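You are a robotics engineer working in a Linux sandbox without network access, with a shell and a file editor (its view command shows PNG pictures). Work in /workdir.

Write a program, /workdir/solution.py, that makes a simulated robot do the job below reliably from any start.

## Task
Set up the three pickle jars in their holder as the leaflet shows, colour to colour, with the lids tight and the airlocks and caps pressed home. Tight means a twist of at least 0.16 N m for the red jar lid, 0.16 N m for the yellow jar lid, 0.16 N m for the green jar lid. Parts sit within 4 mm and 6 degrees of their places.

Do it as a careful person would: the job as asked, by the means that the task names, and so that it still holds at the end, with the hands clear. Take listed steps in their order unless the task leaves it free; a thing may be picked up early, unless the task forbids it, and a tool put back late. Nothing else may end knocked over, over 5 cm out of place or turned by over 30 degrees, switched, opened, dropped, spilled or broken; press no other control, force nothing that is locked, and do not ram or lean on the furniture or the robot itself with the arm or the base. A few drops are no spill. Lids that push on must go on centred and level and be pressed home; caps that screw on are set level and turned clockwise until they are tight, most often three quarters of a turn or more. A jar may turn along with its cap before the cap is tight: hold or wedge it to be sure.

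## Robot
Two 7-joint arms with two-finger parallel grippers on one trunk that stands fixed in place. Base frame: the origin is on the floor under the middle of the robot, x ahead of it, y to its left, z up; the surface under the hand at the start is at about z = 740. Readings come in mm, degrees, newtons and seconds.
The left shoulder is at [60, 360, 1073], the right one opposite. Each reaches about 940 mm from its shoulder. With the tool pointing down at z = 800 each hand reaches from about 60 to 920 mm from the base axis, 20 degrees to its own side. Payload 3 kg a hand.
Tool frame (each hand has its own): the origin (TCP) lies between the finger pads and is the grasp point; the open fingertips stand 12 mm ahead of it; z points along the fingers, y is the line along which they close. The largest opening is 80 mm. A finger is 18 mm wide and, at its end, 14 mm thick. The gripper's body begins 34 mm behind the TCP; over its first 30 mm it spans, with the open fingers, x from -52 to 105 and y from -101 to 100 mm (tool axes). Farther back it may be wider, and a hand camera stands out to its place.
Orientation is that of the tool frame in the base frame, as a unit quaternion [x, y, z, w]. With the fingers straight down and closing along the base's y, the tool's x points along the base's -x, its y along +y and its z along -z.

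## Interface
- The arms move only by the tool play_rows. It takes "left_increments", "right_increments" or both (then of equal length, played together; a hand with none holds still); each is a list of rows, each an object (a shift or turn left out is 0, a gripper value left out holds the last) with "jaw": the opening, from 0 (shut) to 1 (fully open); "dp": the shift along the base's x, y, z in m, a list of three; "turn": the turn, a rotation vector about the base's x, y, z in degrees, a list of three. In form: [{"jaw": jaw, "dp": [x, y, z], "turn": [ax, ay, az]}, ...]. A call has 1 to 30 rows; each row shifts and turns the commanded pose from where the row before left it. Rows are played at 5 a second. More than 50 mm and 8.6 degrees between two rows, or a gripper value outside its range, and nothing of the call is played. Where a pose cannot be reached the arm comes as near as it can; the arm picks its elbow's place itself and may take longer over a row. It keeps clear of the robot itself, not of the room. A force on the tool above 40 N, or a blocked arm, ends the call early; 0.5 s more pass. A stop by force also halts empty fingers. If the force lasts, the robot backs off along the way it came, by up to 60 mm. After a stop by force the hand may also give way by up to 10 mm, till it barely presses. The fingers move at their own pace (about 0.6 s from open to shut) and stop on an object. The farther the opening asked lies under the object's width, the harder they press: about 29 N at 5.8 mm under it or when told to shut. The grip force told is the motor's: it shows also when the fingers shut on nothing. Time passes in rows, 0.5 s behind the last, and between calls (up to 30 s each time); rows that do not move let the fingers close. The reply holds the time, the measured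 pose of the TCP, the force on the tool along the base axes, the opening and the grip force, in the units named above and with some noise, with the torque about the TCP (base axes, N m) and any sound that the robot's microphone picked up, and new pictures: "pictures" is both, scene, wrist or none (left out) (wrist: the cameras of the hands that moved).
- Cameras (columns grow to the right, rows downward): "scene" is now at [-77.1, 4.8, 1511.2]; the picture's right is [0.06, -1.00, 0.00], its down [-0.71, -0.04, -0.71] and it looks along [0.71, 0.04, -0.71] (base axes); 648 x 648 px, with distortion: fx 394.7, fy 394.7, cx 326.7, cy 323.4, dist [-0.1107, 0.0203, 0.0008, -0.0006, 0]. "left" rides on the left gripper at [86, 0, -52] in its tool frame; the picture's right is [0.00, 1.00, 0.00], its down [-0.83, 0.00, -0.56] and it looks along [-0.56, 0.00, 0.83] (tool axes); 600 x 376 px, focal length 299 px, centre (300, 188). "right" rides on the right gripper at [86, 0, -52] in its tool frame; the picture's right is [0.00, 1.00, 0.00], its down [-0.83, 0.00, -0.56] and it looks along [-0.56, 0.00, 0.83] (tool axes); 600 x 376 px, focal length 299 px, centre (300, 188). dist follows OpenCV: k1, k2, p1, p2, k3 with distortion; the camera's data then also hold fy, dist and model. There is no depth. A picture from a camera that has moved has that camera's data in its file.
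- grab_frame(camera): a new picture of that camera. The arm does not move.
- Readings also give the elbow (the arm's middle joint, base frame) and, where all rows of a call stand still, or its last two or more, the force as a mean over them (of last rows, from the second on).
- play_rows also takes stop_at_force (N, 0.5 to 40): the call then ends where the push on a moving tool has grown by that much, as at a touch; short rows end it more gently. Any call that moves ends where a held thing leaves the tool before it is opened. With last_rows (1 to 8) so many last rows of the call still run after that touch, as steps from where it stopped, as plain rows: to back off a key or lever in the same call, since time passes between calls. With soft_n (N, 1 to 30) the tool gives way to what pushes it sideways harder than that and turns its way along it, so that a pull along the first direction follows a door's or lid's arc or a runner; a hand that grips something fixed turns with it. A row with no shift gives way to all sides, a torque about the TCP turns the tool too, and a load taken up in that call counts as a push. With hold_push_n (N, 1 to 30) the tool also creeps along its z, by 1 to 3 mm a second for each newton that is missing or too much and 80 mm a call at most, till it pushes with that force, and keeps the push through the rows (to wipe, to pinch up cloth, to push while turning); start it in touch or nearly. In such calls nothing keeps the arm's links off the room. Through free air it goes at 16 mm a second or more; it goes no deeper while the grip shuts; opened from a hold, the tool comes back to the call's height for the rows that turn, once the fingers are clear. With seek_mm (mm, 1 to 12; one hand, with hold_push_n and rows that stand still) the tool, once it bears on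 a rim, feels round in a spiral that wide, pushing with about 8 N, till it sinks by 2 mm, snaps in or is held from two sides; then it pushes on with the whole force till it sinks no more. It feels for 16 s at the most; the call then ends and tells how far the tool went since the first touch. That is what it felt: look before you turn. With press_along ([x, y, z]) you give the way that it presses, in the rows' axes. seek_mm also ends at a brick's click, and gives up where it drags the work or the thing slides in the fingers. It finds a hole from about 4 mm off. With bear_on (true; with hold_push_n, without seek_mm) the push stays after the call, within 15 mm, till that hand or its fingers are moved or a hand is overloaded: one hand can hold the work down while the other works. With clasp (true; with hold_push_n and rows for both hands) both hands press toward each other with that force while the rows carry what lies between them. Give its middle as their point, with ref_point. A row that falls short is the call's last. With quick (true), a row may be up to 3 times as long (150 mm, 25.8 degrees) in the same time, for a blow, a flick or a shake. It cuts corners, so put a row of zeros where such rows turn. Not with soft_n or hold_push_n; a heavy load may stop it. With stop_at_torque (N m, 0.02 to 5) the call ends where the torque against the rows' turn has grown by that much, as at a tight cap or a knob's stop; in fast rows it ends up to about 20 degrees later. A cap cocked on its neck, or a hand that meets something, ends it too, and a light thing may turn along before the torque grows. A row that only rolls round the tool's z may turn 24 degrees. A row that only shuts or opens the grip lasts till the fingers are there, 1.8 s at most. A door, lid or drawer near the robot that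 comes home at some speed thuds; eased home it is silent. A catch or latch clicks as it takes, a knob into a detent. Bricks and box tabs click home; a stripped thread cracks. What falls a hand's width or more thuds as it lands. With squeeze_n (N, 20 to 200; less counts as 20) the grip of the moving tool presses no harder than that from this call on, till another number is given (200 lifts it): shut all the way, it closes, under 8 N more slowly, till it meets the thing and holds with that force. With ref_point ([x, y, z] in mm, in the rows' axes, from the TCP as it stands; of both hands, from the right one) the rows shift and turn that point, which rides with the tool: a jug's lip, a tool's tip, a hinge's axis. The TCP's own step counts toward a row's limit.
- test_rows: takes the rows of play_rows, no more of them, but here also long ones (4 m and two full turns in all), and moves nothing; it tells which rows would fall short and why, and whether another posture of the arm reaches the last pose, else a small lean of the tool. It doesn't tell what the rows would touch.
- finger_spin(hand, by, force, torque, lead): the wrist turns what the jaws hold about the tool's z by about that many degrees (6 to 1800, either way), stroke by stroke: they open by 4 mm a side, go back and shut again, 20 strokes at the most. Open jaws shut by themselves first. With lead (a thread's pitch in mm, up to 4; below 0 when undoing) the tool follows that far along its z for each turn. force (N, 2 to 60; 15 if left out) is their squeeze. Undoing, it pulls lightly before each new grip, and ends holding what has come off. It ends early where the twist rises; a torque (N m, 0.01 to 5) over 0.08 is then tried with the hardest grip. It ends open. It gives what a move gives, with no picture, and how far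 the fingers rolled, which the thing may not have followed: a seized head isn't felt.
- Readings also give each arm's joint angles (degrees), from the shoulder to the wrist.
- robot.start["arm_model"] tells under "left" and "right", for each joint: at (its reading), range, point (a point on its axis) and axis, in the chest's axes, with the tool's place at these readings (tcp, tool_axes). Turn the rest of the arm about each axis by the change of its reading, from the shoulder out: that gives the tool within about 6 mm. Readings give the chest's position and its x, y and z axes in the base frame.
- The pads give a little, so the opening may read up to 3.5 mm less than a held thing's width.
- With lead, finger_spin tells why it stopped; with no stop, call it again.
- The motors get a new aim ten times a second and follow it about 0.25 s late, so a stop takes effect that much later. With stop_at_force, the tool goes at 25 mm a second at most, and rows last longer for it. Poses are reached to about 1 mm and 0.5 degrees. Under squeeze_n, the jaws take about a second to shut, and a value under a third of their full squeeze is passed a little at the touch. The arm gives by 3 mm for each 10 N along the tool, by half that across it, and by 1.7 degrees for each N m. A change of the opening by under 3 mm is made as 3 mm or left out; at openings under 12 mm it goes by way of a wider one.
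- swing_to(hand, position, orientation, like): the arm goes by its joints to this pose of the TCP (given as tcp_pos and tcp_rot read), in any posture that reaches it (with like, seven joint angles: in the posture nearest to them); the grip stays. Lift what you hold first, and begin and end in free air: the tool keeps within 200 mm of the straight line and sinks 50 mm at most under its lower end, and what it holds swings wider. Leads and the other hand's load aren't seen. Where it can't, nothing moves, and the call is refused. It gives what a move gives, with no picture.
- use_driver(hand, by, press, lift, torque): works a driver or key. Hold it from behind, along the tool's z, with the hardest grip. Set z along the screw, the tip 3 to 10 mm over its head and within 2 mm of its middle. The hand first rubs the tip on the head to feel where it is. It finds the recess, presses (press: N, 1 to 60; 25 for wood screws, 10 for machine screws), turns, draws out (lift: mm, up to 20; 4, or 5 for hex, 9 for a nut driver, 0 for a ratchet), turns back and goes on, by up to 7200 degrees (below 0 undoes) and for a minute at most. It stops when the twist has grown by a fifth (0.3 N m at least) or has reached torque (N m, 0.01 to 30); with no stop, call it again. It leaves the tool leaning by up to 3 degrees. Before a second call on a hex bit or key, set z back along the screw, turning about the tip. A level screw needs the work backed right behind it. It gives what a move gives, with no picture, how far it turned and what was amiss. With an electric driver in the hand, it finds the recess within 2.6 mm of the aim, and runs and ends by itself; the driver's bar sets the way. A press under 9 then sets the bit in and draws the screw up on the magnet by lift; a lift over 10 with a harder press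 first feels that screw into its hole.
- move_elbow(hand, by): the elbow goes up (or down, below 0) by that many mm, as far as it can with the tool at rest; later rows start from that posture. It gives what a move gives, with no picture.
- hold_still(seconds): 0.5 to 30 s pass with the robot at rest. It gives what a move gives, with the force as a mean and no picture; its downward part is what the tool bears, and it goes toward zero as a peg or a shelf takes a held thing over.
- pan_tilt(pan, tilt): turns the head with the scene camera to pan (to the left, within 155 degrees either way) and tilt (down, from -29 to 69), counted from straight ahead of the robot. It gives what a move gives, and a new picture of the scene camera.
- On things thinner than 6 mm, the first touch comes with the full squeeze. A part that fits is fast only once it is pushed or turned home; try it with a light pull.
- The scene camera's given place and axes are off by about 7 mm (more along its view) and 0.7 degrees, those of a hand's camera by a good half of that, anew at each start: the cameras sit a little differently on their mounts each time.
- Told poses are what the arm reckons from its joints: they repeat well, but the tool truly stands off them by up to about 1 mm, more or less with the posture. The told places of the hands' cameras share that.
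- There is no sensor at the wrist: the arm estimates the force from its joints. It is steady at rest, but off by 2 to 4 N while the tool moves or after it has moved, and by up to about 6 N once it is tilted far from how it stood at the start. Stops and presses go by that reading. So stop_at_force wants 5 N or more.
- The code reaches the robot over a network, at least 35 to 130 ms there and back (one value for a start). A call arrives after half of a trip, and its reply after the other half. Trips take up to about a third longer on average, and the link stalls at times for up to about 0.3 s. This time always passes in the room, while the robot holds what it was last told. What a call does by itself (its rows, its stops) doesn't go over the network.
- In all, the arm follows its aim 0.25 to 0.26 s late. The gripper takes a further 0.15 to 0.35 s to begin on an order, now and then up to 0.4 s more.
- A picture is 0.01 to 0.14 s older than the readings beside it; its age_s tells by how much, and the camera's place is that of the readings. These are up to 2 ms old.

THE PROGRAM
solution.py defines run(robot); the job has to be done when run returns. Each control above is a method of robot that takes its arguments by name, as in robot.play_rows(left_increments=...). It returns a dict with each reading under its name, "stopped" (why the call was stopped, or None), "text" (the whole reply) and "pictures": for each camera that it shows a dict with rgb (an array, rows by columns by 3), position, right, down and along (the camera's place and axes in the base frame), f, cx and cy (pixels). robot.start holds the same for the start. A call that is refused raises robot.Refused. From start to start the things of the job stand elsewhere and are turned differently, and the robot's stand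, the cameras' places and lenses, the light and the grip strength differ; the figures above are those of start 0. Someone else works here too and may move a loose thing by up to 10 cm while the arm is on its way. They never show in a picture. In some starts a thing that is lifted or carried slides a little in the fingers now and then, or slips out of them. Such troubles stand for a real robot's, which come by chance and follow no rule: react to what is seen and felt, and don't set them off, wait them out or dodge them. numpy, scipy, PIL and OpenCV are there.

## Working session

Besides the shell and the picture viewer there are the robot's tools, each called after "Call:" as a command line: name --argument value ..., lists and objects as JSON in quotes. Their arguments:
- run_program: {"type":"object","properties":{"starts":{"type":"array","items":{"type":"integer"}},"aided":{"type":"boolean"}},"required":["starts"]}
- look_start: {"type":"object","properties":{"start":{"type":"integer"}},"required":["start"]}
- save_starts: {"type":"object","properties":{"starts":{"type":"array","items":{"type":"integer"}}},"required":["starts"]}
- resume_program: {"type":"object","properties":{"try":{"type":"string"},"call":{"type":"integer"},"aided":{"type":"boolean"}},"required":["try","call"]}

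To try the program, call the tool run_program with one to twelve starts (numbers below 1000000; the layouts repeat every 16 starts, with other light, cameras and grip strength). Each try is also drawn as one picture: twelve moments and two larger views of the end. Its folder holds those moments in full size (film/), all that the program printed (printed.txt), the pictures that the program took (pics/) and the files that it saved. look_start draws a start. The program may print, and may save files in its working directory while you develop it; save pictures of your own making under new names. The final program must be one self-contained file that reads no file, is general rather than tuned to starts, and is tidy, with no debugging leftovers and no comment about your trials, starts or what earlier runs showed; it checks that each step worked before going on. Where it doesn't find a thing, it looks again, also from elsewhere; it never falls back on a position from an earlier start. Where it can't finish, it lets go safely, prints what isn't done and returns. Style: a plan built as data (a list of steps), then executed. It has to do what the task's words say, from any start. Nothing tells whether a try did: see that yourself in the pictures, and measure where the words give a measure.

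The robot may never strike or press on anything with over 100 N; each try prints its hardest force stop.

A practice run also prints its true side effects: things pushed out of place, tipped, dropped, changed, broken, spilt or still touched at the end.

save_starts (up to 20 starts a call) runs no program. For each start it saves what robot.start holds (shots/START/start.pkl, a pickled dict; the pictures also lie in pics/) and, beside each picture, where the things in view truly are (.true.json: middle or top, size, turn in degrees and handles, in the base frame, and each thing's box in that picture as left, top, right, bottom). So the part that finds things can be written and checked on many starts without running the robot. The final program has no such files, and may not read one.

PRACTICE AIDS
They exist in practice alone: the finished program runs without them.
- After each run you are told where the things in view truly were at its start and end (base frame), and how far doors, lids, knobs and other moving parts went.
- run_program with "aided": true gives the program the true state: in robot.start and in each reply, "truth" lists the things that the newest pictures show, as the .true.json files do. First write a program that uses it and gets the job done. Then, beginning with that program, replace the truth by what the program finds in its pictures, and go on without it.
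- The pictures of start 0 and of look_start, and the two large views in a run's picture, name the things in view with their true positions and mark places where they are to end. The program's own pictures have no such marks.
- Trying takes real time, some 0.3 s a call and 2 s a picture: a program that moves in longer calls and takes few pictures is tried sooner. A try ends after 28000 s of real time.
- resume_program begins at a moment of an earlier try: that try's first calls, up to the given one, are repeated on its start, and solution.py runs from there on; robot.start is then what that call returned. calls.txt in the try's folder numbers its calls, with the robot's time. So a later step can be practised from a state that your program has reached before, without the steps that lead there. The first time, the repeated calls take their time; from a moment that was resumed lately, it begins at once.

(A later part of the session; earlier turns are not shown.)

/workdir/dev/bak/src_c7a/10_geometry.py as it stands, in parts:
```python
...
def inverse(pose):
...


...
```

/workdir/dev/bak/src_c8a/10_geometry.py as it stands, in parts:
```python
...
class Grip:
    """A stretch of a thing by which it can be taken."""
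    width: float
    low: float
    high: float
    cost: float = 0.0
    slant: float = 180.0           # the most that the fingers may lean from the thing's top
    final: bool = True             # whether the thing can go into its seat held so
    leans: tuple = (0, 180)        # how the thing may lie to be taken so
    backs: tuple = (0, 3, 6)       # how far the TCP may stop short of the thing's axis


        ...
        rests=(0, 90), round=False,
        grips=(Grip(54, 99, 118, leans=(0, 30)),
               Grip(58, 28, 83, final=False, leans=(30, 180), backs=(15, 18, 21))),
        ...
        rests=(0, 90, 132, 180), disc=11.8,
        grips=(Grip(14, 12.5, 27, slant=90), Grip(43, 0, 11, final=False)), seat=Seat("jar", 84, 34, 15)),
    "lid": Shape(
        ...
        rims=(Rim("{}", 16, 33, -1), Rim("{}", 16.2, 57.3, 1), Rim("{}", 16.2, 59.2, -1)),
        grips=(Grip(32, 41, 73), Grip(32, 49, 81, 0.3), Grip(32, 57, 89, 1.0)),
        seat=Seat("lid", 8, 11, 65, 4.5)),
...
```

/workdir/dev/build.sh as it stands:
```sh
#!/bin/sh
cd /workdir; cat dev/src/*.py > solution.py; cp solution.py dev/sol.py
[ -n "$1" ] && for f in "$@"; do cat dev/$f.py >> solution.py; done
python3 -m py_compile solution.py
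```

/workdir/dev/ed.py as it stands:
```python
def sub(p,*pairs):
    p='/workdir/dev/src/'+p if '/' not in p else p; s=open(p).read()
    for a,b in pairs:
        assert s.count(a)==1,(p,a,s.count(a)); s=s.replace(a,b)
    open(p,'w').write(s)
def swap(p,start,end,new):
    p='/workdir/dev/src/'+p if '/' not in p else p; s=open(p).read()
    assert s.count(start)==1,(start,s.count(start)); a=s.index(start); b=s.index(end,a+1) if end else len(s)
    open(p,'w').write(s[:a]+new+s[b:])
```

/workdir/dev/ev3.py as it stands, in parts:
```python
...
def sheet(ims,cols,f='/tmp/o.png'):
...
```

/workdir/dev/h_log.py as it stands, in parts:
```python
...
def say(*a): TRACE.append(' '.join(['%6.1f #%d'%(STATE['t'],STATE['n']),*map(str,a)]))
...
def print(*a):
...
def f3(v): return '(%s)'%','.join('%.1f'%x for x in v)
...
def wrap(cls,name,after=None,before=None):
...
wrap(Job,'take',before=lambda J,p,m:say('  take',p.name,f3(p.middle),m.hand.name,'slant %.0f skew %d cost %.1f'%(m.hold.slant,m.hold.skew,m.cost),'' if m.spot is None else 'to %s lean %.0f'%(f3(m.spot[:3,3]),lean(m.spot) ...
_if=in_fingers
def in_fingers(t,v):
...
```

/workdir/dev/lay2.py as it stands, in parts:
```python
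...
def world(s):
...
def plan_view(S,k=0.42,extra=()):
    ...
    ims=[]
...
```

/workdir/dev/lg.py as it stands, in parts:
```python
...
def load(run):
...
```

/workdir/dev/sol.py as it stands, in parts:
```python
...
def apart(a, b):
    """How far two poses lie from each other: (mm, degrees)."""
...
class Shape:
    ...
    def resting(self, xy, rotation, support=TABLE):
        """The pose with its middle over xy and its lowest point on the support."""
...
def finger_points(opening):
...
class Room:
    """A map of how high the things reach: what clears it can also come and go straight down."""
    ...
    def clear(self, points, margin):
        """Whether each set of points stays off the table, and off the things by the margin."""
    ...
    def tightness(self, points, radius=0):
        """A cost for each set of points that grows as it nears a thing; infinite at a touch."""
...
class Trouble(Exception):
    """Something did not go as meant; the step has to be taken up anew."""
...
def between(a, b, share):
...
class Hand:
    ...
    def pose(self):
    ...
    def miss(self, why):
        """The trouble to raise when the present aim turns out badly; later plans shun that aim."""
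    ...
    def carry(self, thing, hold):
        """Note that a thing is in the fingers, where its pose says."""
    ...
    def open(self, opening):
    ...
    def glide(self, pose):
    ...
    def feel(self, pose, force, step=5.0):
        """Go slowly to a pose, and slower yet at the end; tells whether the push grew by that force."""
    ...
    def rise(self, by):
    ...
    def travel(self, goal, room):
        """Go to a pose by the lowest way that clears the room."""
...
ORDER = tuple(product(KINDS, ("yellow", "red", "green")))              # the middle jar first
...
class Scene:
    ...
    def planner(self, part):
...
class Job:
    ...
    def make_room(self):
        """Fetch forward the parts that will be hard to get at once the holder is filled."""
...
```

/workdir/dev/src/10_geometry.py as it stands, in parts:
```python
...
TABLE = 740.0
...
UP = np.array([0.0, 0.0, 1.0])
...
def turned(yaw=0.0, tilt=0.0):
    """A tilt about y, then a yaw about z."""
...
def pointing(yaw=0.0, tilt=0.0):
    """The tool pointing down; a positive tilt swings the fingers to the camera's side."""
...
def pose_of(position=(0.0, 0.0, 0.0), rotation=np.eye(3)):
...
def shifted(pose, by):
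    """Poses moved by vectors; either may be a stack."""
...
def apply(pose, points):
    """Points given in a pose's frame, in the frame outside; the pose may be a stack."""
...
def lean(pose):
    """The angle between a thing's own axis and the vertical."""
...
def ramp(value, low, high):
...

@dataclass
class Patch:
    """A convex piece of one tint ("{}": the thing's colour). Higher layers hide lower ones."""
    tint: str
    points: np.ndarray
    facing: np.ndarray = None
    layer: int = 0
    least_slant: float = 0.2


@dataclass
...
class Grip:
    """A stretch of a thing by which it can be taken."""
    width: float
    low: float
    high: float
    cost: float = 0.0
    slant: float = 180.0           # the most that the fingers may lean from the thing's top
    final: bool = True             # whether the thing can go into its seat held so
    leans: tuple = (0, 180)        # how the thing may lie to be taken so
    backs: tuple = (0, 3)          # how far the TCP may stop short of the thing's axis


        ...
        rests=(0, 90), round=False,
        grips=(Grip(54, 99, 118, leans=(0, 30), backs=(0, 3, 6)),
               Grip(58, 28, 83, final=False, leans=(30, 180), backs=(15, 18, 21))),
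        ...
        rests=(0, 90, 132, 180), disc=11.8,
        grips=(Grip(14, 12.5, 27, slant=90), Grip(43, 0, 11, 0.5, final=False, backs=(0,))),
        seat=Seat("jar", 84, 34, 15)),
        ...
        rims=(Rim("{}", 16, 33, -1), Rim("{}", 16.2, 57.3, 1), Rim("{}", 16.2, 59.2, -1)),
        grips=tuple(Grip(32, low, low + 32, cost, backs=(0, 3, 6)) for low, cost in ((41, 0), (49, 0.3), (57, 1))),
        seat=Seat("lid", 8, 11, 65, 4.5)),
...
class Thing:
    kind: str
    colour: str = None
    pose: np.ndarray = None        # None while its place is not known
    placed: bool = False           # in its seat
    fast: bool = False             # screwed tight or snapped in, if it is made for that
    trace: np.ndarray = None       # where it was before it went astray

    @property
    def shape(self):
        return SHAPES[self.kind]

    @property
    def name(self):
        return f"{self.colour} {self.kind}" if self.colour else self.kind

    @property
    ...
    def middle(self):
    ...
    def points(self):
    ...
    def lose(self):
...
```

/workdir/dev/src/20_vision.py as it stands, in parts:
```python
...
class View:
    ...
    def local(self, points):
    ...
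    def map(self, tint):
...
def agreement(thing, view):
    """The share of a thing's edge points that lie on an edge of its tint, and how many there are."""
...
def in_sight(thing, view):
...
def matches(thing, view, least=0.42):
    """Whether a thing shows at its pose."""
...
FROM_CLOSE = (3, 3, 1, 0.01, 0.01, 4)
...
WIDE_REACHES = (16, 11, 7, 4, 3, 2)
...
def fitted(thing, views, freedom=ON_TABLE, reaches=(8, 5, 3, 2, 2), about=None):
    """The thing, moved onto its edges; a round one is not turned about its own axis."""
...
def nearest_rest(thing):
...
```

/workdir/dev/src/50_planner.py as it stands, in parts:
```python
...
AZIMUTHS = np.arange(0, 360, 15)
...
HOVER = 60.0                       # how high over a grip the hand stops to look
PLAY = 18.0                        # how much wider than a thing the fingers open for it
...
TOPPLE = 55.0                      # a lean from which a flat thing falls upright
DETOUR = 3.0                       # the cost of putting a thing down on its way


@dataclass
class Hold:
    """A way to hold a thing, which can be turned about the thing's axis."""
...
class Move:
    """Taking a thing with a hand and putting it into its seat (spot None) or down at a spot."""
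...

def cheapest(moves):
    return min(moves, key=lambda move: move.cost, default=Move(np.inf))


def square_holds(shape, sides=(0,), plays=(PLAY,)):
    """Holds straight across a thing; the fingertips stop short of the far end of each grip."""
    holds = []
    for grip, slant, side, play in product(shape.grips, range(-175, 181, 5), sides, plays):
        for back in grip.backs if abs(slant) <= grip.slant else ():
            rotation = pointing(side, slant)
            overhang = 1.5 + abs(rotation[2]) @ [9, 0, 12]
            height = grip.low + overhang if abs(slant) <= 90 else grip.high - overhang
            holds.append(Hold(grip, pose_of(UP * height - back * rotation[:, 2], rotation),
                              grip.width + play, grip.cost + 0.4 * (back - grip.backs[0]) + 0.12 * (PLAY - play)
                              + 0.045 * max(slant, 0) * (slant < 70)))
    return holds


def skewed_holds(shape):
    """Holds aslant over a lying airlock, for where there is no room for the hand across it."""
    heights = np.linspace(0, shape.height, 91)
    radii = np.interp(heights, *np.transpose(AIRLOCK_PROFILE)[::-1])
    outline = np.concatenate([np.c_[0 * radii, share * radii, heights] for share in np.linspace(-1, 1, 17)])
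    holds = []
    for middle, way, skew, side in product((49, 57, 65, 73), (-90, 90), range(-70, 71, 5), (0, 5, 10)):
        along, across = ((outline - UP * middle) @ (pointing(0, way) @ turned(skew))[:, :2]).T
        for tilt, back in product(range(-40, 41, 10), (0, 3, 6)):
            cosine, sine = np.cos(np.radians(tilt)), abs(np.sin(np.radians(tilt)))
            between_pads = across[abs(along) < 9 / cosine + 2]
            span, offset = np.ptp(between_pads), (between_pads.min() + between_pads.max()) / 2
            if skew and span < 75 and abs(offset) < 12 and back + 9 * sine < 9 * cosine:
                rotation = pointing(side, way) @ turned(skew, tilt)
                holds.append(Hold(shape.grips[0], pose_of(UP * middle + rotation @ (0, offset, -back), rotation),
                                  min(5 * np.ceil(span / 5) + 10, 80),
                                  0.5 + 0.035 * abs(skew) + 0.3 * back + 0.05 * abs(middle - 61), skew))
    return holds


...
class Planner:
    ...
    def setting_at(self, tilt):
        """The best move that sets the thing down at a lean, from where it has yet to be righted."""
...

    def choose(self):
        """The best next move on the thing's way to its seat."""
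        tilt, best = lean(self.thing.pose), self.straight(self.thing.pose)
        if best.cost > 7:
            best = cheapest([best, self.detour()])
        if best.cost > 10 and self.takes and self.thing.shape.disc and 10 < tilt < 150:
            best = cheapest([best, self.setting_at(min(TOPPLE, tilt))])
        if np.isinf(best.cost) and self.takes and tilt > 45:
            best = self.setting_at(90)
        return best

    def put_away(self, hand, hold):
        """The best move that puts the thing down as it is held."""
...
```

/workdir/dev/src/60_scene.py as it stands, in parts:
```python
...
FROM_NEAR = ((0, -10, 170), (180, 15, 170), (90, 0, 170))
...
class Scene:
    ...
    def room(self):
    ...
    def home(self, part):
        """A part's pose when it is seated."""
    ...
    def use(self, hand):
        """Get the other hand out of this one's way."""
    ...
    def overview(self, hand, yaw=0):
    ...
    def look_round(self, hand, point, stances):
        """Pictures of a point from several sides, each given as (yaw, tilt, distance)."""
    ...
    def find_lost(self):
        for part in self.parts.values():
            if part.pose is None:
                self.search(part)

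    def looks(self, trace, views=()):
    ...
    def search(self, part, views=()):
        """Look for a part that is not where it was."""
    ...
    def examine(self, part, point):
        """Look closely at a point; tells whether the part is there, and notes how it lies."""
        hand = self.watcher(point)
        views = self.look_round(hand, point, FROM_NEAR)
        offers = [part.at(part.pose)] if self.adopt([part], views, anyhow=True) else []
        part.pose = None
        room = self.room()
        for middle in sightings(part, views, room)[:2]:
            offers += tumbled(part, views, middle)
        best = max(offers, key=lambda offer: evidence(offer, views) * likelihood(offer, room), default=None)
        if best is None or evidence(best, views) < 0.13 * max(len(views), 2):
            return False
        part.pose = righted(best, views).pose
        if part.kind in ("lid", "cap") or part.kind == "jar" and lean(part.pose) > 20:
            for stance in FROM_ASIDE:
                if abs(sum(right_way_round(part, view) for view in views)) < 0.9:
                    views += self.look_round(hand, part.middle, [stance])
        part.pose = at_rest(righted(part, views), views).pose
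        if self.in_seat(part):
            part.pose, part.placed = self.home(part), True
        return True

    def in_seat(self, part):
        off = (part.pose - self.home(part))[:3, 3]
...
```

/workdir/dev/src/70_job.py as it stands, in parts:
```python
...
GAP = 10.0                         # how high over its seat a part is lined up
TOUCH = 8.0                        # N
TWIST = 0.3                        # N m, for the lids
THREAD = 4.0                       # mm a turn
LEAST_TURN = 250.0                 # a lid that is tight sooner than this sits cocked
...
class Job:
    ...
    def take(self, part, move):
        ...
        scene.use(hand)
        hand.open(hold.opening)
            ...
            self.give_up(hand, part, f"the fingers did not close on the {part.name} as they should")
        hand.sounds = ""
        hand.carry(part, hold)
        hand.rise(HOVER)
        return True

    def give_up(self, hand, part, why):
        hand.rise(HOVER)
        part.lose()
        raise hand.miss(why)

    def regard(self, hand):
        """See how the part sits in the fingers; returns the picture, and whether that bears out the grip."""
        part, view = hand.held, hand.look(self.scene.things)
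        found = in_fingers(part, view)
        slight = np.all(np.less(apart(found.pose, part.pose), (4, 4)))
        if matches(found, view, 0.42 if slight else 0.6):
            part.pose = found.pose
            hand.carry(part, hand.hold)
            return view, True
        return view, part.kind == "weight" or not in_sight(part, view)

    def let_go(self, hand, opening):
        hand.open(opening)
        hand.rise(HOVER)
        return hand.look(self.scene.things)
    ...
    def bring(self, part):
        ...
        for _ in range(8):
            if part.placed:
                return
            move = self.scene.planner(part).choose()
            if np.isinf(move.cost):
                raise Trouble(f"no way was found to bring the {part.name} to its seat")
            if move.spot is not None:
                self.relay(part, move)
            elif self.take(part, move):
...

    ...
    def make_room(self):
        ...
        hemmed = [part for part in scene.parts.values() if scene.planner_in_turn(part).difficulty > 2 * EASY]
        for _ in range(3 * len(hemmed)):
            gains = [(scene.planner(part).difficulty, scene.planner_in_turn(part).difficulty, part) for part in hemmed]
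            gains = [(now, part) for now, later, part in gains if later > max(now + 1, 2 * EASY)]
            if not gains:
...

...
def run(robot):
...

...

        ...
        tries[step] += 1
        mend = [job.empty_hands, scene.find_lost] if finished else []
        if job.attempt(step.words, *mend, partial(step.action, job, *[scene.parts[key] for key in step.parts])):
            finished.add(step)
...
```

View /tmp/o.png

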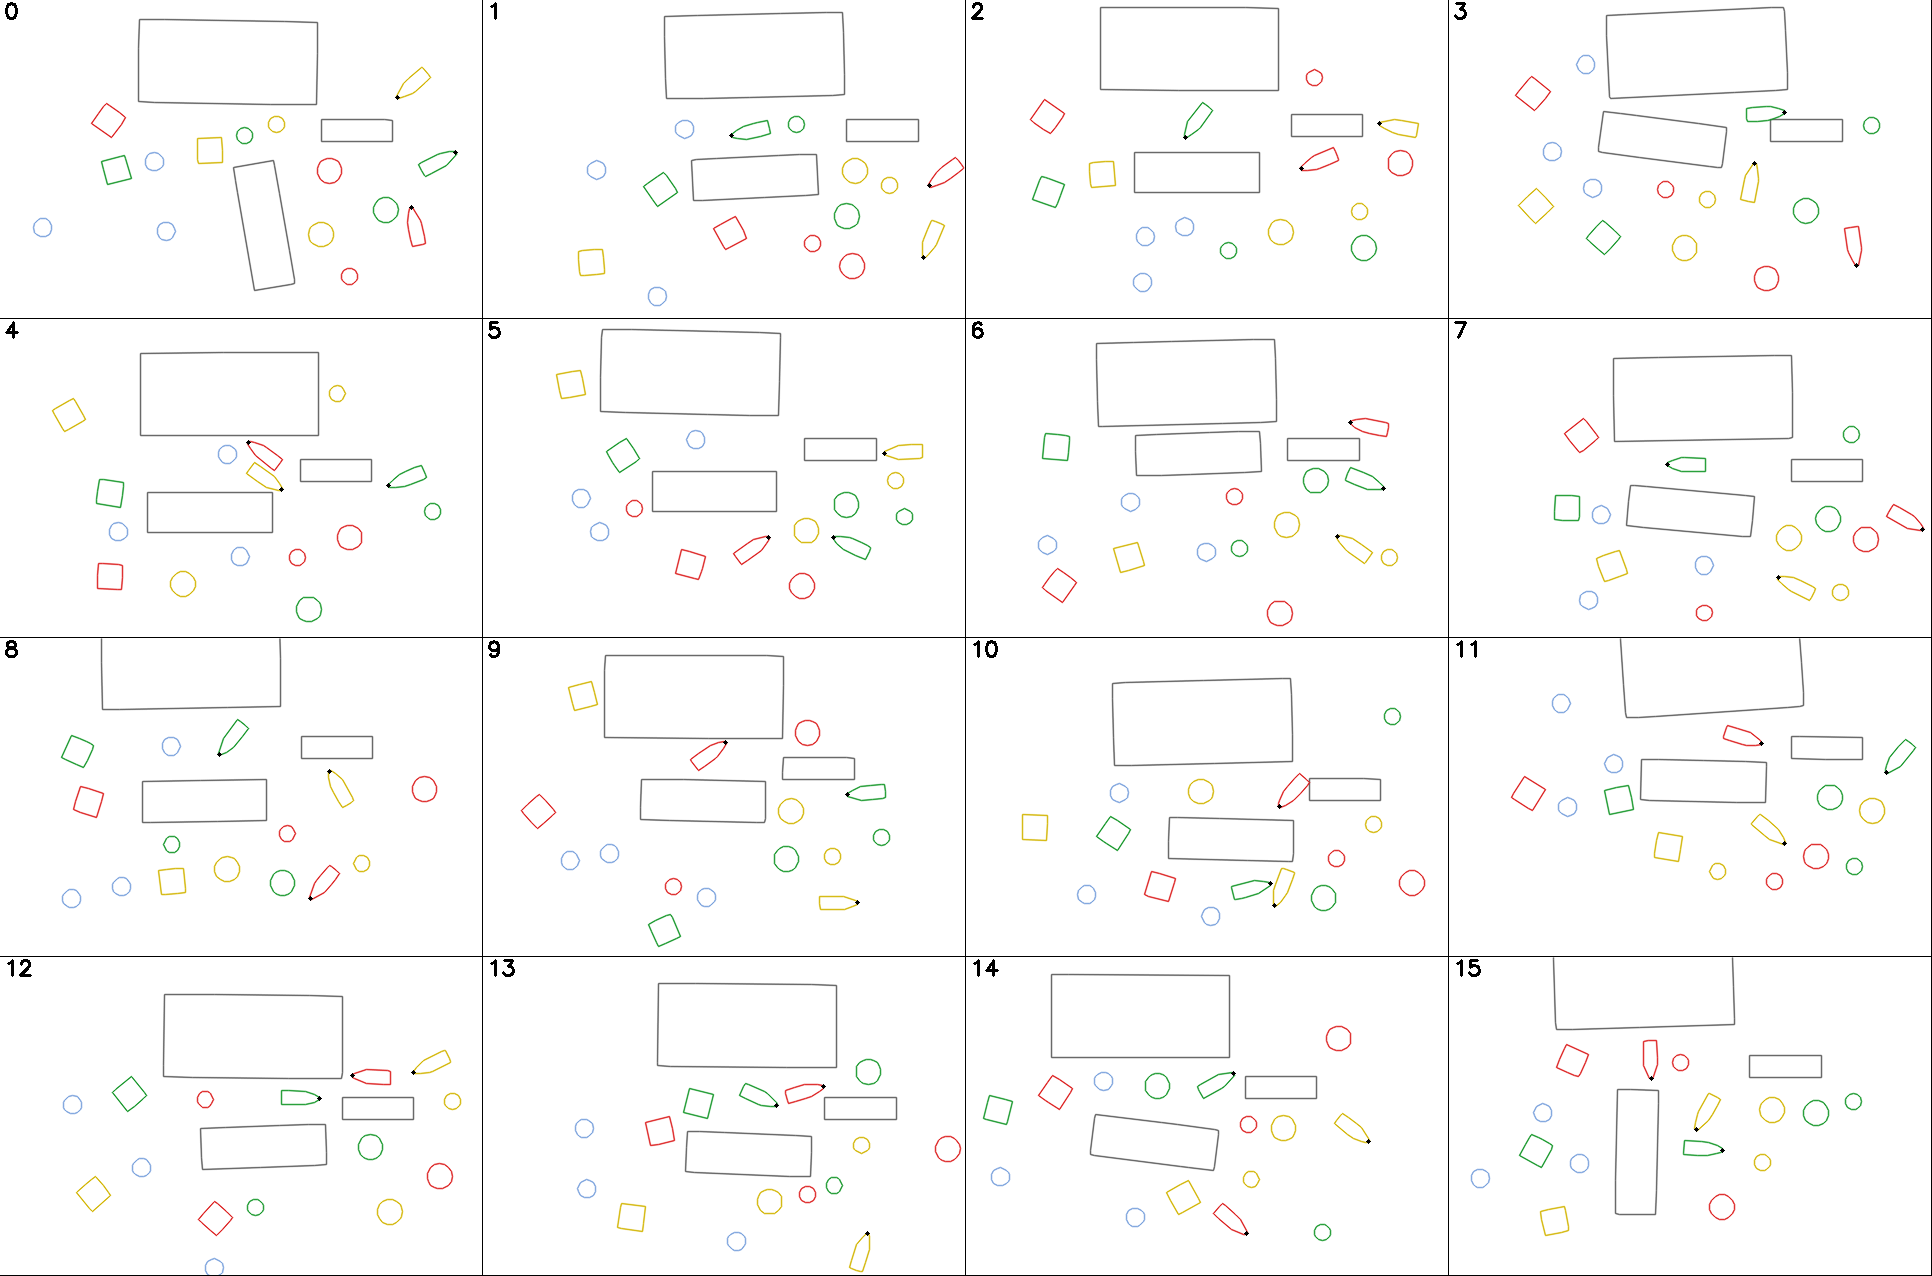

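```bash
cd /workdir/dev; python3 - <<'E'
from ed import *
sub('10_geometry.py',
 ('''    backs: tuple = (0, 3)          # how far''','''    backs: tuple = (0, 3, 6)       # how far'''),
 ('''Grip(54, 99, 118, leans=(0, 30), backs=(0, 3, 6)),''','''Grip(54, 99, 118, leans=(0, 30)),'''),
 ('''Grip(43, 0, 11, 0.5, final=False, backs=(0,))),''','''Grip(43, 0, 11, final=False)),'''),
 ('''grips=tuple(Grip(32, low, low + 32, cost, backs=(0, 3, 6)) for low, cost in ((41, 0), (49, 0.3), (57, 1))),''',
 '''grips=(Grip(32, 41, 73), Grip(32, 49, 81, 0.3), Grip(32, 57, 89, 1.0)),'''))
swap('50_planner.py','def square_holds','def skewed_holds','''def bite(grip, tool):
    """Over how many mm of a grip the pads bear; their corners are rounded off."""
    axis = apply(inverse(tool), np.linspace(grip.low, grip.high, 41)[:, None] * UP)
    x, _, z = abs(axis - UP * grip.backs[0]).T
    return (grip.high - grip.low) * np.mean((x <= 9) & (z <= 10) & (x + z <= 15))


def square_holds(shape, sides=(0,), plays=(PLAY,)):
    """Holds straight across a thing; the fingertips stop short of the far end of each grip."""
    holds = []
    for grip, slant, side, play in product(shape.grips, range(-175, 181, 5), sides, plays):
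        for back in grip.backs if abs(slant) <= grip.slant else ():
            rotation = pointing(side, slant)
            overhang = 1.5 + abs(rotation[2]) @ [9, 0, 12]
            height = grip.low + overhang if abs(slant) <= 90 else grip.high - overhang
            tool = pose_of(UP * height - back * rotation[:, 2], rotation)
            cost = (grip.cost + 0.4 * (back - grip.backs[0]) + 0.12 * (PLAY - play)
                    + 0.045 * max(slant, 0) * (slant < 70) + 0.5 * max(7 - bite(grip, tool), 0) ** 2)
            holds.append(Hold(grip, tool, grip.width + play, cost))
    return [hold for hold in holds if hold.cost < 12]


''')
E
sh build.sh h_log; cat > ev33.py <<'E'
from lay2 import *
for s,k in ((3,'weight'),(11,'weight'),(4,'cap'),(9,'jar'),(9,'lid'),(2,'cap')):
    S=world(s); p=max([p for p in S.parts.values() if p.kind==k],key=lambda p:p.middle[0])
    m=S.planner(p).choose(); h=m.hold
    print(s,p.name,p.middle.round(),m.cost,h and (h.grip.width,round(h.slant),round(bite(h.grip,h.tool),1),h.cost,h.opening),m.spot is None)
E
python3 ev33.py
```

```text
3 red weight [946. 294. 753.] inf (14, 0, np.float64(11.0), 0.0, 32.0) True
11 yellow weight [944. 353. 754.] 19.711144994872132 (14, 55, np.float64(7.4), 3.6750000000000003, 32.0) False
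4 yellow cap [ 922. -183.  746.] 28.359341123325954 (38, 55, np.float64(3.8), np.float64(9.979402141582392), 56.0) False
9 yellow jar [962. 382. 799.] 19.427912473654967 (54, 50, np.float64(9.3), 3.3600000000000003, 64) False
9 red lid [ 875. -153.  750.] 6.020733180455334 (59, 25, np.float64(7.4), 2.4000000000000004, 77.0) True
2 red cap [ 914. -209.  746.] 6.861550647910009 (38, 30, np.float64(7.6), 1.3499999999999999, 56.0) True
```

```bash
cd /workdir/dev; cat > ev34.py <<'E'
# review of neighbours in the pictures of examine / overview
from lg import *
import os,time
def truth_off(t,V):
    c=[np.linalg.norm(t.middle-x['centre']) for v in V for x in v.truth or [] if x['name'].split()[-1]==t.kind and (t.kind=='weight' or x['name'].startswith(t.colour))]
    return min(c,default=-1)
for r in sorted(os.listdir('/workdir/runs')):
    if not os.path.exists(f'/workdir/runs/{r}/log.pkl') or r<'025': continue
    V=load(r); G=[]; 
    for v in V:
        if 'examine' in v.tag:
            if G and v.n-G[-1][-1].n<14 and len(G[-1])<3: G[-1].append(v)
            else: G.append([v])
    out=[]; n=0; t0=time.time()
    for g in G:
        if len(g)<3: continue
        for k in ORDER:
            p=g[-1].T[k]
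            if p.pose is None or p.placed or g[-1].held==k: continue
            see=[v for v in g if in_sight(p,v) and v.local(p.middle)[2]<400]
            if len(see)<2: continue
            f=fitted(p,see,FROM_CLOSE,WIDE_REACHES); ag=max(agreement(f,v)[0] for v in see); off=truth_off(p,g); n+=1
            if ag<0.55 or off>6: out.append('#%d %s ag %.2f off %.0f fit %.0f'%(g[0].n,p.name,ag,off,truth_off(f,g)))
    print(r,len(G),n,'%.0fs'%(time.time()-t0),'; '.join(out[:14]))
E
python3 ev34.py
```

```text
025_start109 2 8 0s 
025_start113 1 6 0s 
025_start115 1 1 0s 
025_start117 0 0 0s 
025_start118 0 0 0s 
025_start120 0 0 0s 
025_start121 12 8 0s 
025_start123 1 2 0s 
026_start128 2 7 0s 
026_start131 2 0 0s 
026_start132 6 6 0s #274 red airlock ag 0.02 off 37 fit 31
026_start137 16 22 1s #181 green lid ag 0.03 off 44 fit 38; #181 red airlock ag 0.06 off 153 fit 152; #181 red cap ag 0.01 off 44 fit 38; #428 red airlock ag 0.00 off 153 fit 153; #512 red cap ag 0.08 off 44 fit 43; #547 red cap ag 0.08 off 44 fit 43; #581 red cap ag 0.07 off 44 fit 42; #623 red cap ag 0.07 off 45 fit 43; #663 red cap ag 0.07 off 45 fit 43; #698 red cap ag 0.08 off 45 fit 44; #733 red cap ag 0.07 off 45 fit 43; #773 red cap ag 0.07 off 45 fit 44; #813 red cap ag 0.09 off 46 fit 44; #848 red cap ag 0.07 off 46 fit 44
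026_start138 1 0 0s 
026_start140 4 6 0s 
```

```bash
cd /workdir/dev; python3 - <<'E'
from ed import *
sub('10_geometry.py',('''    trace: np.ndarray = None       # where it was before it went astray
''','''    trace: np.ndarray = None       # where it was before it went astray
    fumbles: int = 0               # how often the fingers failed to get it where it lies
'''))
sub('50_planner.py',
('''DETOUR = 3.0                       # the cost of putting a thing down on its way
''','''DETOUR = 3.0                       # the cost of putting a thing down on its way
SHOVING = 32.0                     # the cost of pushing it to a better place
FUMBLE = 12.0                      # what each failed grip adds to the cost of another
'''),
('''def cheapest(moves):''','''@dataclass
class Shove:
    """Pushing a thing along what it lies on, with the shut fingers."""
    cost: float
    hand: Hand
    start: np.ndarray              # the tool's pose behind the thing
    way: np.ndarray


def cheapest(moves):'''),
('''    def choose(self):''','''    def outlook(self, by):
        """The cost of what a thing meets when it is pushed so far, and of how hemmed in it ends."""
        thing, end = self.thing, self.thing.middle + by
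        core = thing.middle + 0.6 * (thing.points - thing.middle)
        core[:, 2] = np.maximum(core[:, 2], TABLE + 2)
        met = np.mean([~self.around.clear(core[:, None] + share * by, 0) for share in (0.25, 0.5, 0.75, 1)])
        spaces = ((thing.shape.radius + 15, TABLE + 1), (70, TABLE + 110), (120, TABLE + 160))
        hemmed = sum(not self.around.clear(np.r_[end[:2], z][None], margin) for margin, z in spaces)
        reach = min(np.linalg.norm((end - hand.arm.shoulder)[:2]) for hand in self.hands)
        rolling = thing.shape.round and 45 < lean(thing.pose) < 135
        return (150 * met + 3 * hemmed + 12 * ramp(reach, 650, 950) + 20 * ramp(abs(end[1]), 450, 600)
                + 20 * ramp(-end[0], -400, -280) + np.linalg.norm(by) / 60
                + 3 * rolling * np.linalg.norm(np.cross(thing.pose[:3, 2], by)) / np.linalg.norm(by))

    def shove(self):
        """The best push that takes the thing out of a tight corner."""
        thing, fingers, best = self.thing, finger_points(0), Move(np.inf)
        rooms = Room(self.others + [thing]), Room(self.others)
        tools = np.array([pose_of(rotation=pointing(yaw, tilt)) @ pose_of(-12 * UP)
                          for yaw, tilt in product(range(0, 360, 30), range(-60, 61, 15))])
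        floor = max(thing.points[:, 2].min(), TABLE) + 2.5
        tools = shifted(tools, UP * (floor - apply(tools, fingers)[..., 2].min(1, keepdims=True)))
        pushes = [(self.outlook(turned(yaw)[:, 0] * far), yaw, far) for yaw, far in product(AZIMUTHS, (50, 100, 150))]
        for outlook, yaw, far in sorted(pushes):
            if SHOVING + outlook > min(best.cost, SHOVING + 30):
                break
            ahead, aside = turned(yaw)[:, :2].T
            behind = ((thing.middle - thing.points) @ ahead).max() + 20
            asides = np.repeat((0, -8, 8), len(tools))
            starts = shifted(np.tile(tools, (3, 1, 1)),
                             thing.middle * [1, 1, 0] - behind * ahead + asides[:, None] * aside)
            way = ahead * (far + 10)
            for hand in self.hands:
                costs = SHOVING + outlook + abs(asides) / 8 + rooms[0].tightness(apply(starts, fingers))
                for share in np.linspace(0, 1, far // 25 + 1):
                    some = np.flatnonzero(costs < best.cost)
                    tools_on_way = shifted(starts[some], share * way)
                    awkward = self.costs(hand, tools_on_way, np.zeros(len(some)), rooms[int(share > 0)], HOVER)[0]
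                    costs[some] += awkward / (far // 25 + 1)
                if costs.min() < best.cost:
                    best = Shove(costs.min(), hand, starts[np.argmin(costs)], way)
        return best

    def choose(self):'''),
('''            best = self.setting_at(90)
        return best
''','''            best = self.setting_at(90)
        best = replace(best, cost=best.cost + FUMBLE * self.thing.fumbles)
        return cheapest([best, self.shove()]) if best.cost > SHOVING + 6 and self.seatings else best
'''))
sub('60_scene.py',
('''        for part in self.parts.values():
            if part.pose is None:
                self.search(part)
''','''        for part in 2 * list(self.parts.values()):
            if part.pose is None:
                self.search(part)
        if any(part.pose is None for part in self.parts.values()):
            raise Trouble("the parts do not stay where they were seen")

    def review(self, views):
        """Give up the places of the loose parts that should show in these pictures and don't."""
        for part in self.parts.values():
            if part.pose is not None and not part.placed and all(part is not hand.held for hand in self.hands):
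                near = [view for view in views if in_sight(part, view) and view.local(part.middle)[2] < 450]
                found = fitted(part, near, FROM_CLOSE, WIDE_REACHES)
                if len(near) > 1 and not any(matches(found, view, 0.3) for view in near):
                    part.lose()

    def take_stock(self):
        """Look over the whole table for parts that have moved unnoticed."""
        self.review([view for hand in self.hands for view in self.overview(hand)])
'''),
('''            part.pose, part.placed = self.home(part), True
        return True
''','''            part.pose, part.placed = self.home(part), True
        self.review(views)
        return True
'''))
E
```

```text
(no output)
```

```bash
cd /workdir/dev; python3 - <<'E'
from ed import *
sub('60_scene.py',
('''            part.pose, part.placed = self.home(part), True
        self.review(views)
        return True
''','''            part.pose, part.placed = self.home(part), True
        return True
'''),
('''        views = self.look_round(hand, point, FROM_NEAR)
''','''        views = self.look_round(hand, point, FROM_NEAR)
        self.review(views)
'''))
sub('70_job.py',
('''TOUCH = 8.0                        # N
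''','''TOUCH = 8.0                        # N
NUDGE = 12.0                       # N, the most for pushing a part along
'''),
('''        hand.sounds = ""
        hand.carry(part, hold)
''','''        hand.sounds, part.fumbles = "", 0
        hand.carry(part, hold)
'''),
('''        hand.rise(HOVER)
        part.lose()
        raise hand.miss(why)
''','''        hand.rise(HOVER)
        part.lose()
        part.fumbles += 1
        raise hand.miss(why)

    def shove(self, part, shove):
        """Push a part to where there is more room to take it."""
        scene, hand = self.scene, shove.hand
        scene.use(hand)
        hand.open(0)
        hand.travel(shifted(shove.start, UP * HOVER), scene.room())
        part.fumbles = 0
        if not hand.feel(shove.start, TOUCH) or hand.pose[2, 3] < shove.start[2, 3] + 4:
            hand.feel(shifted(hand.pose, shove.way), NUDGE)
        gone = (hand.pose - shove.start)[:3, 3] * [1, 1, 0]
        hand.glide(between(hand.pose, shove.start, 8 / max(apart(hand.pose, shove.start)[0], 8)))
        hand.rise(HOVER)
        if np.linalg.norm(gone) < 25:
            hand.misses.append(hand.aim)
        part.pose = shifted(part.pose, gone)
        scene.search(part)
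'''),
('''            if part.placed:
                return
            move = self.scene.planner(part).choose()
            if np.isinf(move.cost):
                raise Trouble(f"no way was found to bring the {part.name} to its seat")
            if move.spot is not None:
''','''            self.scene.find_lost()
            if part.placed:
                return
            move = self.scene.planner(part).choose()
            if np.isinf(move.cost):
                part.lose()
                raise Trouble(f"no way was found to bring the {part.name} to its seat")
            if isinstance(move, Shove):
                self.shove(part, move)
            elif move.spot is not None:
'''),
('''        for _ in range(3 * len(hemmed)):
''','''        for _ in range(3 * len(hemmed)):
            scene.find_lost()
'''),
('''        mend = [job.empty_hands, scene.find_lost] if finished else []
''','''        stock = [scene.take_stock] if tries[step] % 4 == 0 else []
        mend = [job.empty_hands, *stock, scene.find_lost] if finished else []
'''))
sub('h_log.py',('''_if=in_fingers''','''wrap(Job,'shove',before=lambda J,p,m:say('  SHOVE',p.name,f3(p.middle),m.hand.name,'cost %.1f'%m.cost,f3(m.way),'tilt %.0f'%(180-lean(m.start))))
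wrap(Scene,'review',lambda S,r,v:say('   review lost',[p.name for p in S.parts.values() if p.pose is None]))
_if=in_fingers''')) if False else None
sub('/workdir/dev/h_log.py',('''_if=in_fingers''','''wrap(Job,'shove',before=lambda J,p,m:say('  SHOVE',p.name,f3(p.middle),m.hand.name,'cost %.1f'%m.cost,f3(m.way),'tilt %.0f'%(180-lean(m.start))))
wrap(Scene,'review',lambda S,r,v:say('   review lost',[p.name for p in S.parts.values() if p.pose is None]))
_if=in_fingers'''))
E
sh build.sh h_log; tail -30 ../runs/026_start128/trace.txt | cut -c1-200; grep -n "found" ../runs/026_start128/trace.txt | tail -3
```

```text
 416.9 #290 STEP put a weight into the red jar
 416.9 #290 !! put a weight into the red jar: no way was found to bring the red weight to its seat
 416.9 #290 STEP put a weight into the red jar
 416.9 #290 !! put a weight into the red jar: no way was found to bring the red weight to its seat
 416.9 #290 STEP put a weight into the red jar
 416.9 #290 !! put a weight into the red jar: no way was found to bring the red weight to its seat
 416.9 #290 STEP put a weight into the red jar
 416.9 #290 !! put a weight into the red jar: no way was found to bring the red weight to its seat
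 416.9 #290 STEP put a weight into the red jar
 416.9 #290 !! put a weight into the red jar: no way was found to bring the red weight to its seat
 416.9 #290 STEP put a weight into the red jar
 416.9 #290 !! put a weight into the red jar: no way was found to bring the red weight to its seat
 416.9 #290 STEP put a weight into the red jar
 416.9 #290 !! put a weight into the red jar: no way was found to bring the red weight to its seat
 416.9 #290 STEP put a weight into the red jar
 416.9 #290 !! put a weight into the red jar: no way was found to bring the red weight to its seat
 416.9 #290 STEP put a weight into the red jar
 416.9 #290 !! put a weight into the red jar: no way was found to bring the red weight to its seat
 416.9 #290 STEP put a weight into the red jar
 416.9 #290 !! put a weight into the red jar: no way was found to bring the red weight to its seat
 416.9 #290 STEP put a weight into the red jar
 416.9 #290 !! put a weight into the red jar: no way was found to bring the red weight to its seat
 416.9 #290 STEP put a weight into the red jar
 416.9 #290 !! put a weight into the red jar: no way was found to bring the red weight to its seat
 416.9 #290 STEP let go
 416.9 #290 STEP withdraw
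 453.7 #294     elbow left [-106.0, 359.9, 1354.1]
 455.3 #295 STEP withdraw
 455.3 #295 !! Not done: put a weight into the red jar; put a weight into the green jar; screw the yellow lid on tight; screw the red lid on tight; screw the green lid on tight; press the yellow airlo
 455.3 #295 !! cpu 134 views 50 calls 295 t 455.3
102: 416.9 #290 !! put a weight into the red jar: no way was found to bring the red weight to its seat
104: 416.9 #290 !! put a weight into the red jar: no way was found to bring the red weight to its seat
106: 416.9 #290 !! put a weight into the red jar: no way was found to bring the red weight to its seat
```

```bash
cd /workdir/dev; cat > ev35.py <<'E'
# random awkward places: is there a move or a shove?
from lay2 import *
import time
rng=np.random.default_rng(int(sys.argv[1])); ims=[]
for trial in range(int(sys.argv[2])):
    s=rng.integers(16); S=world(s); k=rng.integers(15); 
    for key in ORDER[:k]:
        p=S.parts[key]; p.pose=S.home(p); p.placed=True
    p=S.parts[ORDER[k]]; rest=rng.choice(p.shape.rests); o=p.middle[:2].copy(); room=Room([t for t in S.things if t is not p])
    while True:
        xy=(o if rng.random()<.4 else S.home(p)[:2,3])+rng.normal(0,70,2)
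        p.pose=p.shape.resting(xy,turned(rng.uniform(0,360),rest)); P=p.points+UP*2
        if room.clear(P,0) and not room.clear(P,8) and (rest!=90 or p.kind in('airlock','jar') or rng.random()<.3): break
    out=[]; t0=time.time(); extra=[]; first=p.pose
    for _ in range(4):
        m=S.planner(p).choose()
        if isinstance(m,Shove):
            out.append('shove %.0f %s tilt %.0f'%(m.cost,m.way.round()[:2],180-lean(m.start))); extra+=[apply(m.start,finger_points(0)),p.points]; p.pose=shifted(p.pose,m.way*(1-10/np.linalg.norm(m.way)))
        else: out.append('%.0f%s'%(m.cost,'' if m.spot is None else ' to lean %.0f'%lean(m.spot))); break
    print(trial,s,p.name,rest,first[:2,3].round(),out,'%.0fs'%(time.time()-t0),flush=True)
    if extra or np.isinf(m.cost):
        im=plan_view(S,extra=extra+[p.points]); cv2.putText(im,'%d %s'%(trial,p.name),(4,18),0,.6,(0,0,0),2); im[-1]=0; im[:,-1]=0; ims.append(im)
pickle.dump(ims,open('/tmp/ims%s.pkl'%sys.argv[1],'wb'))
E
(OMP_NUM_THREADS=1 timeout 560 python3 ev35.py 1 24 > /tmp/a.txt 2>&1 &  OMP_NUM_THREADS=1 timeout 560 python3 ev35.py 2 24 > /tmp/b.txt 2>&1; wait); cat /tmp/a.txt /tmp/b.txt
```

```text
0 7 red lid 180 [564. 118.] ['14 to lean 90'] 6s
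1 15 yellow cap 90 [635. 119.] ['10'] 3s
2 3 red lid 168 [849. -25.] ['inf'] 1s
3 9 yellow cap 180 [837.  48.] ['inf'] 1s
4 3 red cap 180 [852.  -1.] ['inf'] 1s
5 15 red weight 132 [794. -19.] ['shove 49 [42. 42.] tilt 15', '27 to lean 55'] 8s
6 2 yellow weight 180 [609. 105.] ['15 to lean 90'] 4s
7 1 green weight 180 [ 687. -206.] ['16 to lean 90'] 4s
8 5 red airlock 180 [621.  82.] ['25 to lean 90'] 23s
9 13 green lid 0 [ 694. -392.] ['1'] 1s
10 1 red weight 0 [847. -46.] ['10 to lean 0'] 1s
11 7 green airlock 90 [586.  31.] ['30 to lean 90'] 17s
12 12 green jar 90 [696. 429.] ['31 to lean 0'] 7s
13 7 yellow lid 180 [ 666. -136.] ['18 to lean 90'] 6s
14 6 red jar 0 [651. 170.] ['1'] 1s
15 1 yellow weight 180 [830. 172.] ['17 to lean 90'] 4s
16 14 green lid 90 [729.  72.] ['16 to lean 55'] 7s
17 14 red jar 0 [813. 350.] ['1'] 1s
18 14 yellow jar 90 [494.  38.] ['23 to lean 0'] 7s
19 7 yellow cap 0 [ 557. -100.] ['3'] 1s
20 7 yellow lid 0 [ 595. -135.] ['3'] 1s
21 15 yellow jar 0 [581. 377.] ['1'] 1s
22 12 green lid 168 [ 734. -165.] ['inf'] 1s
23 2 green weight 180 [613. -40.] ['18 to lean 90'] 4s
0 13 yellow weight 0 [561.  90.] ['5 to lean 0'] 2s
1 4 yellow airlock 90 [698.   5.] ['27 to lean 90'] 27s
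2 13 yellow airlock 90 [741.   4.] ['22 to lean 90'] 21s
3 2 red jar 90 [868. 237.] ['24 to lean 0'] 7s
4 7 yellow cap 180 [707. -34.] ['inf'] 2s
5 1 red cap 0 [603.  79.] ['8'] 2s
6 0 yellow lid 90 [ 462. -254.] ['10'] 7s
7 14 green cap 90 [840. -12.] ['15 to lean 55'] 6s
8 1 yellow cap 90 [602. -38.] ['12 to lean 55'] 6s
9 4 green jar 90 [721. 240.] ['25 to lean 0'] 6s
10 9 yellow weight 0 [505. 213.] ['0'] 1s
11 3 red airlock 180 [825.  -9.] ['inf'] 3s
12 7 red lid 168 [561.  66.] ['19 to lean 90'] 7s
13 13 green lid 90 [ 615. -191.] ['11 to lean 55'] 7s
14 3 green weight 180 [837.  71.] ['inf'] 1s
15 14 red cap 180 [605. 333.] ['17 to lean 90'] 5s
16 7 green lid 180 [717. -15.] ['inf'] 7s
17 8 green lid 180 [524. -94.] ['14 to lean 90'] 6s
18 11 green weight 90 [630. -94.] ['11 to lean 55'] 4s
19 14 green jar 90 [705. 615.] ['23 to lean 0'] 6s
20 9 yellow lid 0 [ 729. -141.] ['2'] 1s
21 9 green lid 168 [ 613. -166.] ['12 to lean 90'] 6s
22 12 red weight 180 [573. 102.] ['19 to lean 90'] 4s
23 12 green cap 0 [ 584. -168.] ['3'] 1s
```

```bash
cd /workdir/dev; python3 - <<'E'
import pickle
from ev3 import sheet
import cv2
ims=pickle.load(open('/tmp/ims1.pkl','rb'))+pickle.load(open('/tmp/ims2.pkl','rb'))
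sheet(ims,3)
E
```

```text
(no output)
```

View /tmp/o.png

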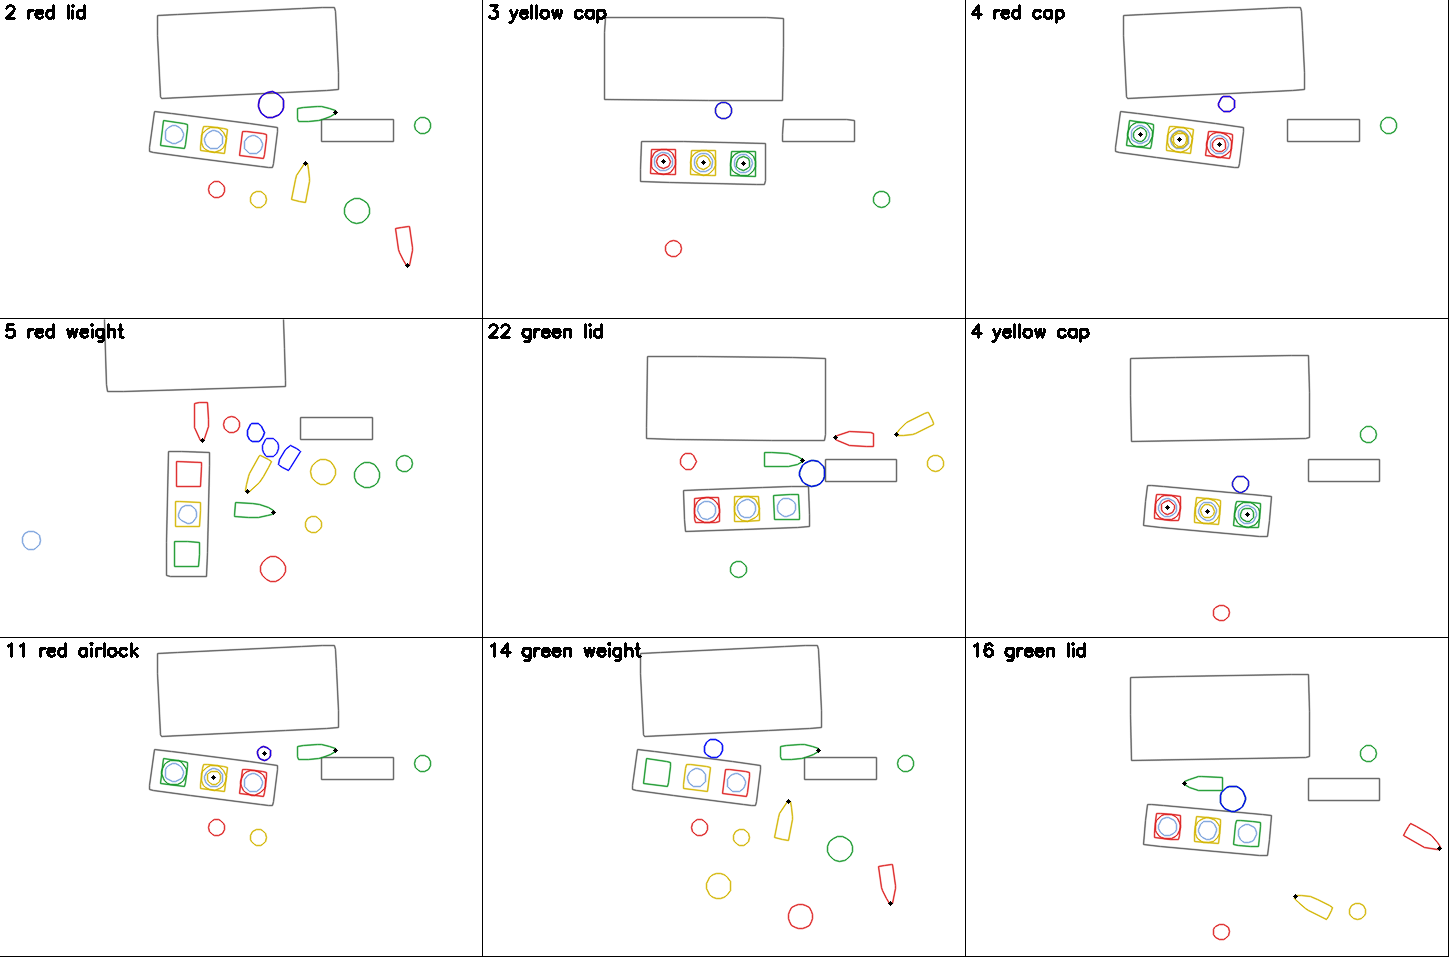

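```bash
cd /workdir/dev; python3 - <<'E'
from ed import *
sub('50_planner.py',
('''        if np.isinf(best.cost) and self.takes and tilt > 45:
            best = self.setting_at(90)
''','''        for rest in dict.fromkeys((90, nearest_rest(self.thing))):
            if np.isinf(best.cost) and self.takes and tilt > 45:
                best = self.setting_at(rest)
'''))
E
sh build.sh h_log; cat > ev36.py <<'E'
# layouts after make_room
from lay2 import *
class Dry(Job):
    def relay(self,part,move): part.pose=move.spot
R={}
for s in range(int(sys.argv[1]),16,2):
    J=Dry.__new__(Dry); J.scene=world(s); J.make_room(); R[s]={t.key:t.pose for t in J.scene.things}
pickle.dump(R,open('/workdir/dev/roomy%s.pkl'%sys.argv[1],'wb'))
E
cat > ev35.py <<'E'
# realistic landing places after a slip: is there a move or a shove?
from lay2 import *
import time
R={**pickle.load(open('/workdir/dev/roomy0.pkl','rb')),**pickle.load(open('/workdir/dev/roomy1.pkl','rb'))}
ims=[]
for trial in (range(int(sys.argv[2]),int(sys.argv[3])) if sys.argv[2]!='only' else map(int,sys.argv[3:])):
    rng=np.random.default_rng(trial)
    s=rng.integers(16); S=world(s); k=rng.integers(15) if rng.random()<.7 else rng.integers(9,12)
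    for t in S.things: t.pose=R[s][t.key]
    for key in ORDER[:k]:
        p=S.parts[key]; p.pose=S.home(p); p.placed=True
    p=S.parts[ORDER[k]]; rest=p.shape.rests[0] if rng.random()<(.9 if p.kind=='airlock' else .4) else rng.choice(p.shape.rests); o=p.middle[:2].copy(); room=Room([t for t in S.things if t is not p])
    if rest==90 and p.shape.disc and rng.random()<.8: rest=180
    c=o+(S.home(p)[:2,3]-o)*(0 if rng.random()<.5 else rng.random())+rng.normal(0,45,2); yaw=rng.uniform(0,360)
    for r in np.arange(0,300,.25):
        p.pose=p.shape.resting(c+r*turned(rng.uniform(0,360))[:2,0],turned(yaw,rest))
        if room.clear(p.points+UP*2,0): break
    out=[]; t0=time.time(); extra=[]; first=p.pose
    for _ in range(4):
        m=S.planner(p).choose()
        if isinstance(m,Shove):
            out.append('shove %.0f %s tilt %.0f'%(m.cost,m.way.round()[:2],180-lean(m.start))); extra+=[apply(m.start,finger_points(0)),p.points]; p.pose=shifted(p.pose,m.way*(1-10/np.linalg.norm(m.way)))
        else: out.append('%.0f%s'%(m.cost,'' if m.spot is None else ' to lean %.0f'%lean(m.spot))); break
    print(trial,s,p.name,rest,first[:2,3].round(),out,'%.0fs'%(time.time()-t0),flush=True)
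    if extra or np.isinf(m.cost):
        im=plan_view(S,extra=extra+[p.points]); cv2.putText(im,'%d %s %d %s'%(trial,p.name,rest,out[-1]),(4,18),0,.6,(0,0,0),2); im[-1]=0; im[:,-1]=0; ims.append(im)
        pickle.dump(ims,open('/tmp/ims%s.pkl'%sys.argv[1],'wb'))
print('end')
E
export OMP_NUM_THREADS=1; (python3 ev36.py 0 & python3 ev36.py 1; wait); rm /tmp/ims?.pkl; (python3 ev35.py 1 0 100 > /tmp/a.txt 2>&1 &  python3 ev35.py 2 100 200 > /tmp/b.txt 2>&1; wait); cat /tmp/a.txt /tmp/b.txt | grep -c .;  cat /tmp/a.txt /tmp/b.txt | grep "inf\|shove\|Error"
```

```text
Still running in the background as job /tmp/bash_jobs.1000/2dd5fe5f7794 (pid 9232).
```

```bash
cat /tmp/bash_jobs.1000/2dd5fe5f7794/stdout /tmp/bash_jobs.1000/2dd5fe5f7794/stderr; cd /workdir/dev; python3 - <<'E'
import pickle
from ev3 import sheet
ims=pickle.load(open('/tmp/ims1.pkl','rb'))+pickle.load(open('/tmp/ims2.pkl','rb'))
sheet(ims,4)
E
```

```text
202
9 6 red cap 180 [807. 238.] ['inf'] 1s
14 2 yellow cap 180 [757.  14.] ['inf'] 1s
30 1 yellow weight 0 [748. -13.] ['inf'] 1s
43 8 yellow airlock 90 [787. -51.] ['shove 56 [42. 42.] tilt 30', '27 to lean 90'] 15s
48 2 green weight 0 [759. -26.] ['inf'] 2s
88 8 yellow airlock 90 [811.  25.] ['inf'] 3s
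89 13 red airlock 90 [813. -87.] ['shove 63 [16. 58.] tilt 0', 'inf'] 7s
101 4 green cap 180 [710.  -1.] ['shove 57 [16. 58.] tilt 30', 'inf'] 5s
117 2 red cap 180 [870. -77.] ['inf'] 1s
140 10 red airlock 90 [ 684. -195.] ['shove 43 [-155.  -41.] tilt 15', '11'] 14s
148 1 yellow airlock 90 [ 515. -413.] ['shove 38 [16. 58.] tilt 0', '12'] 19s
```

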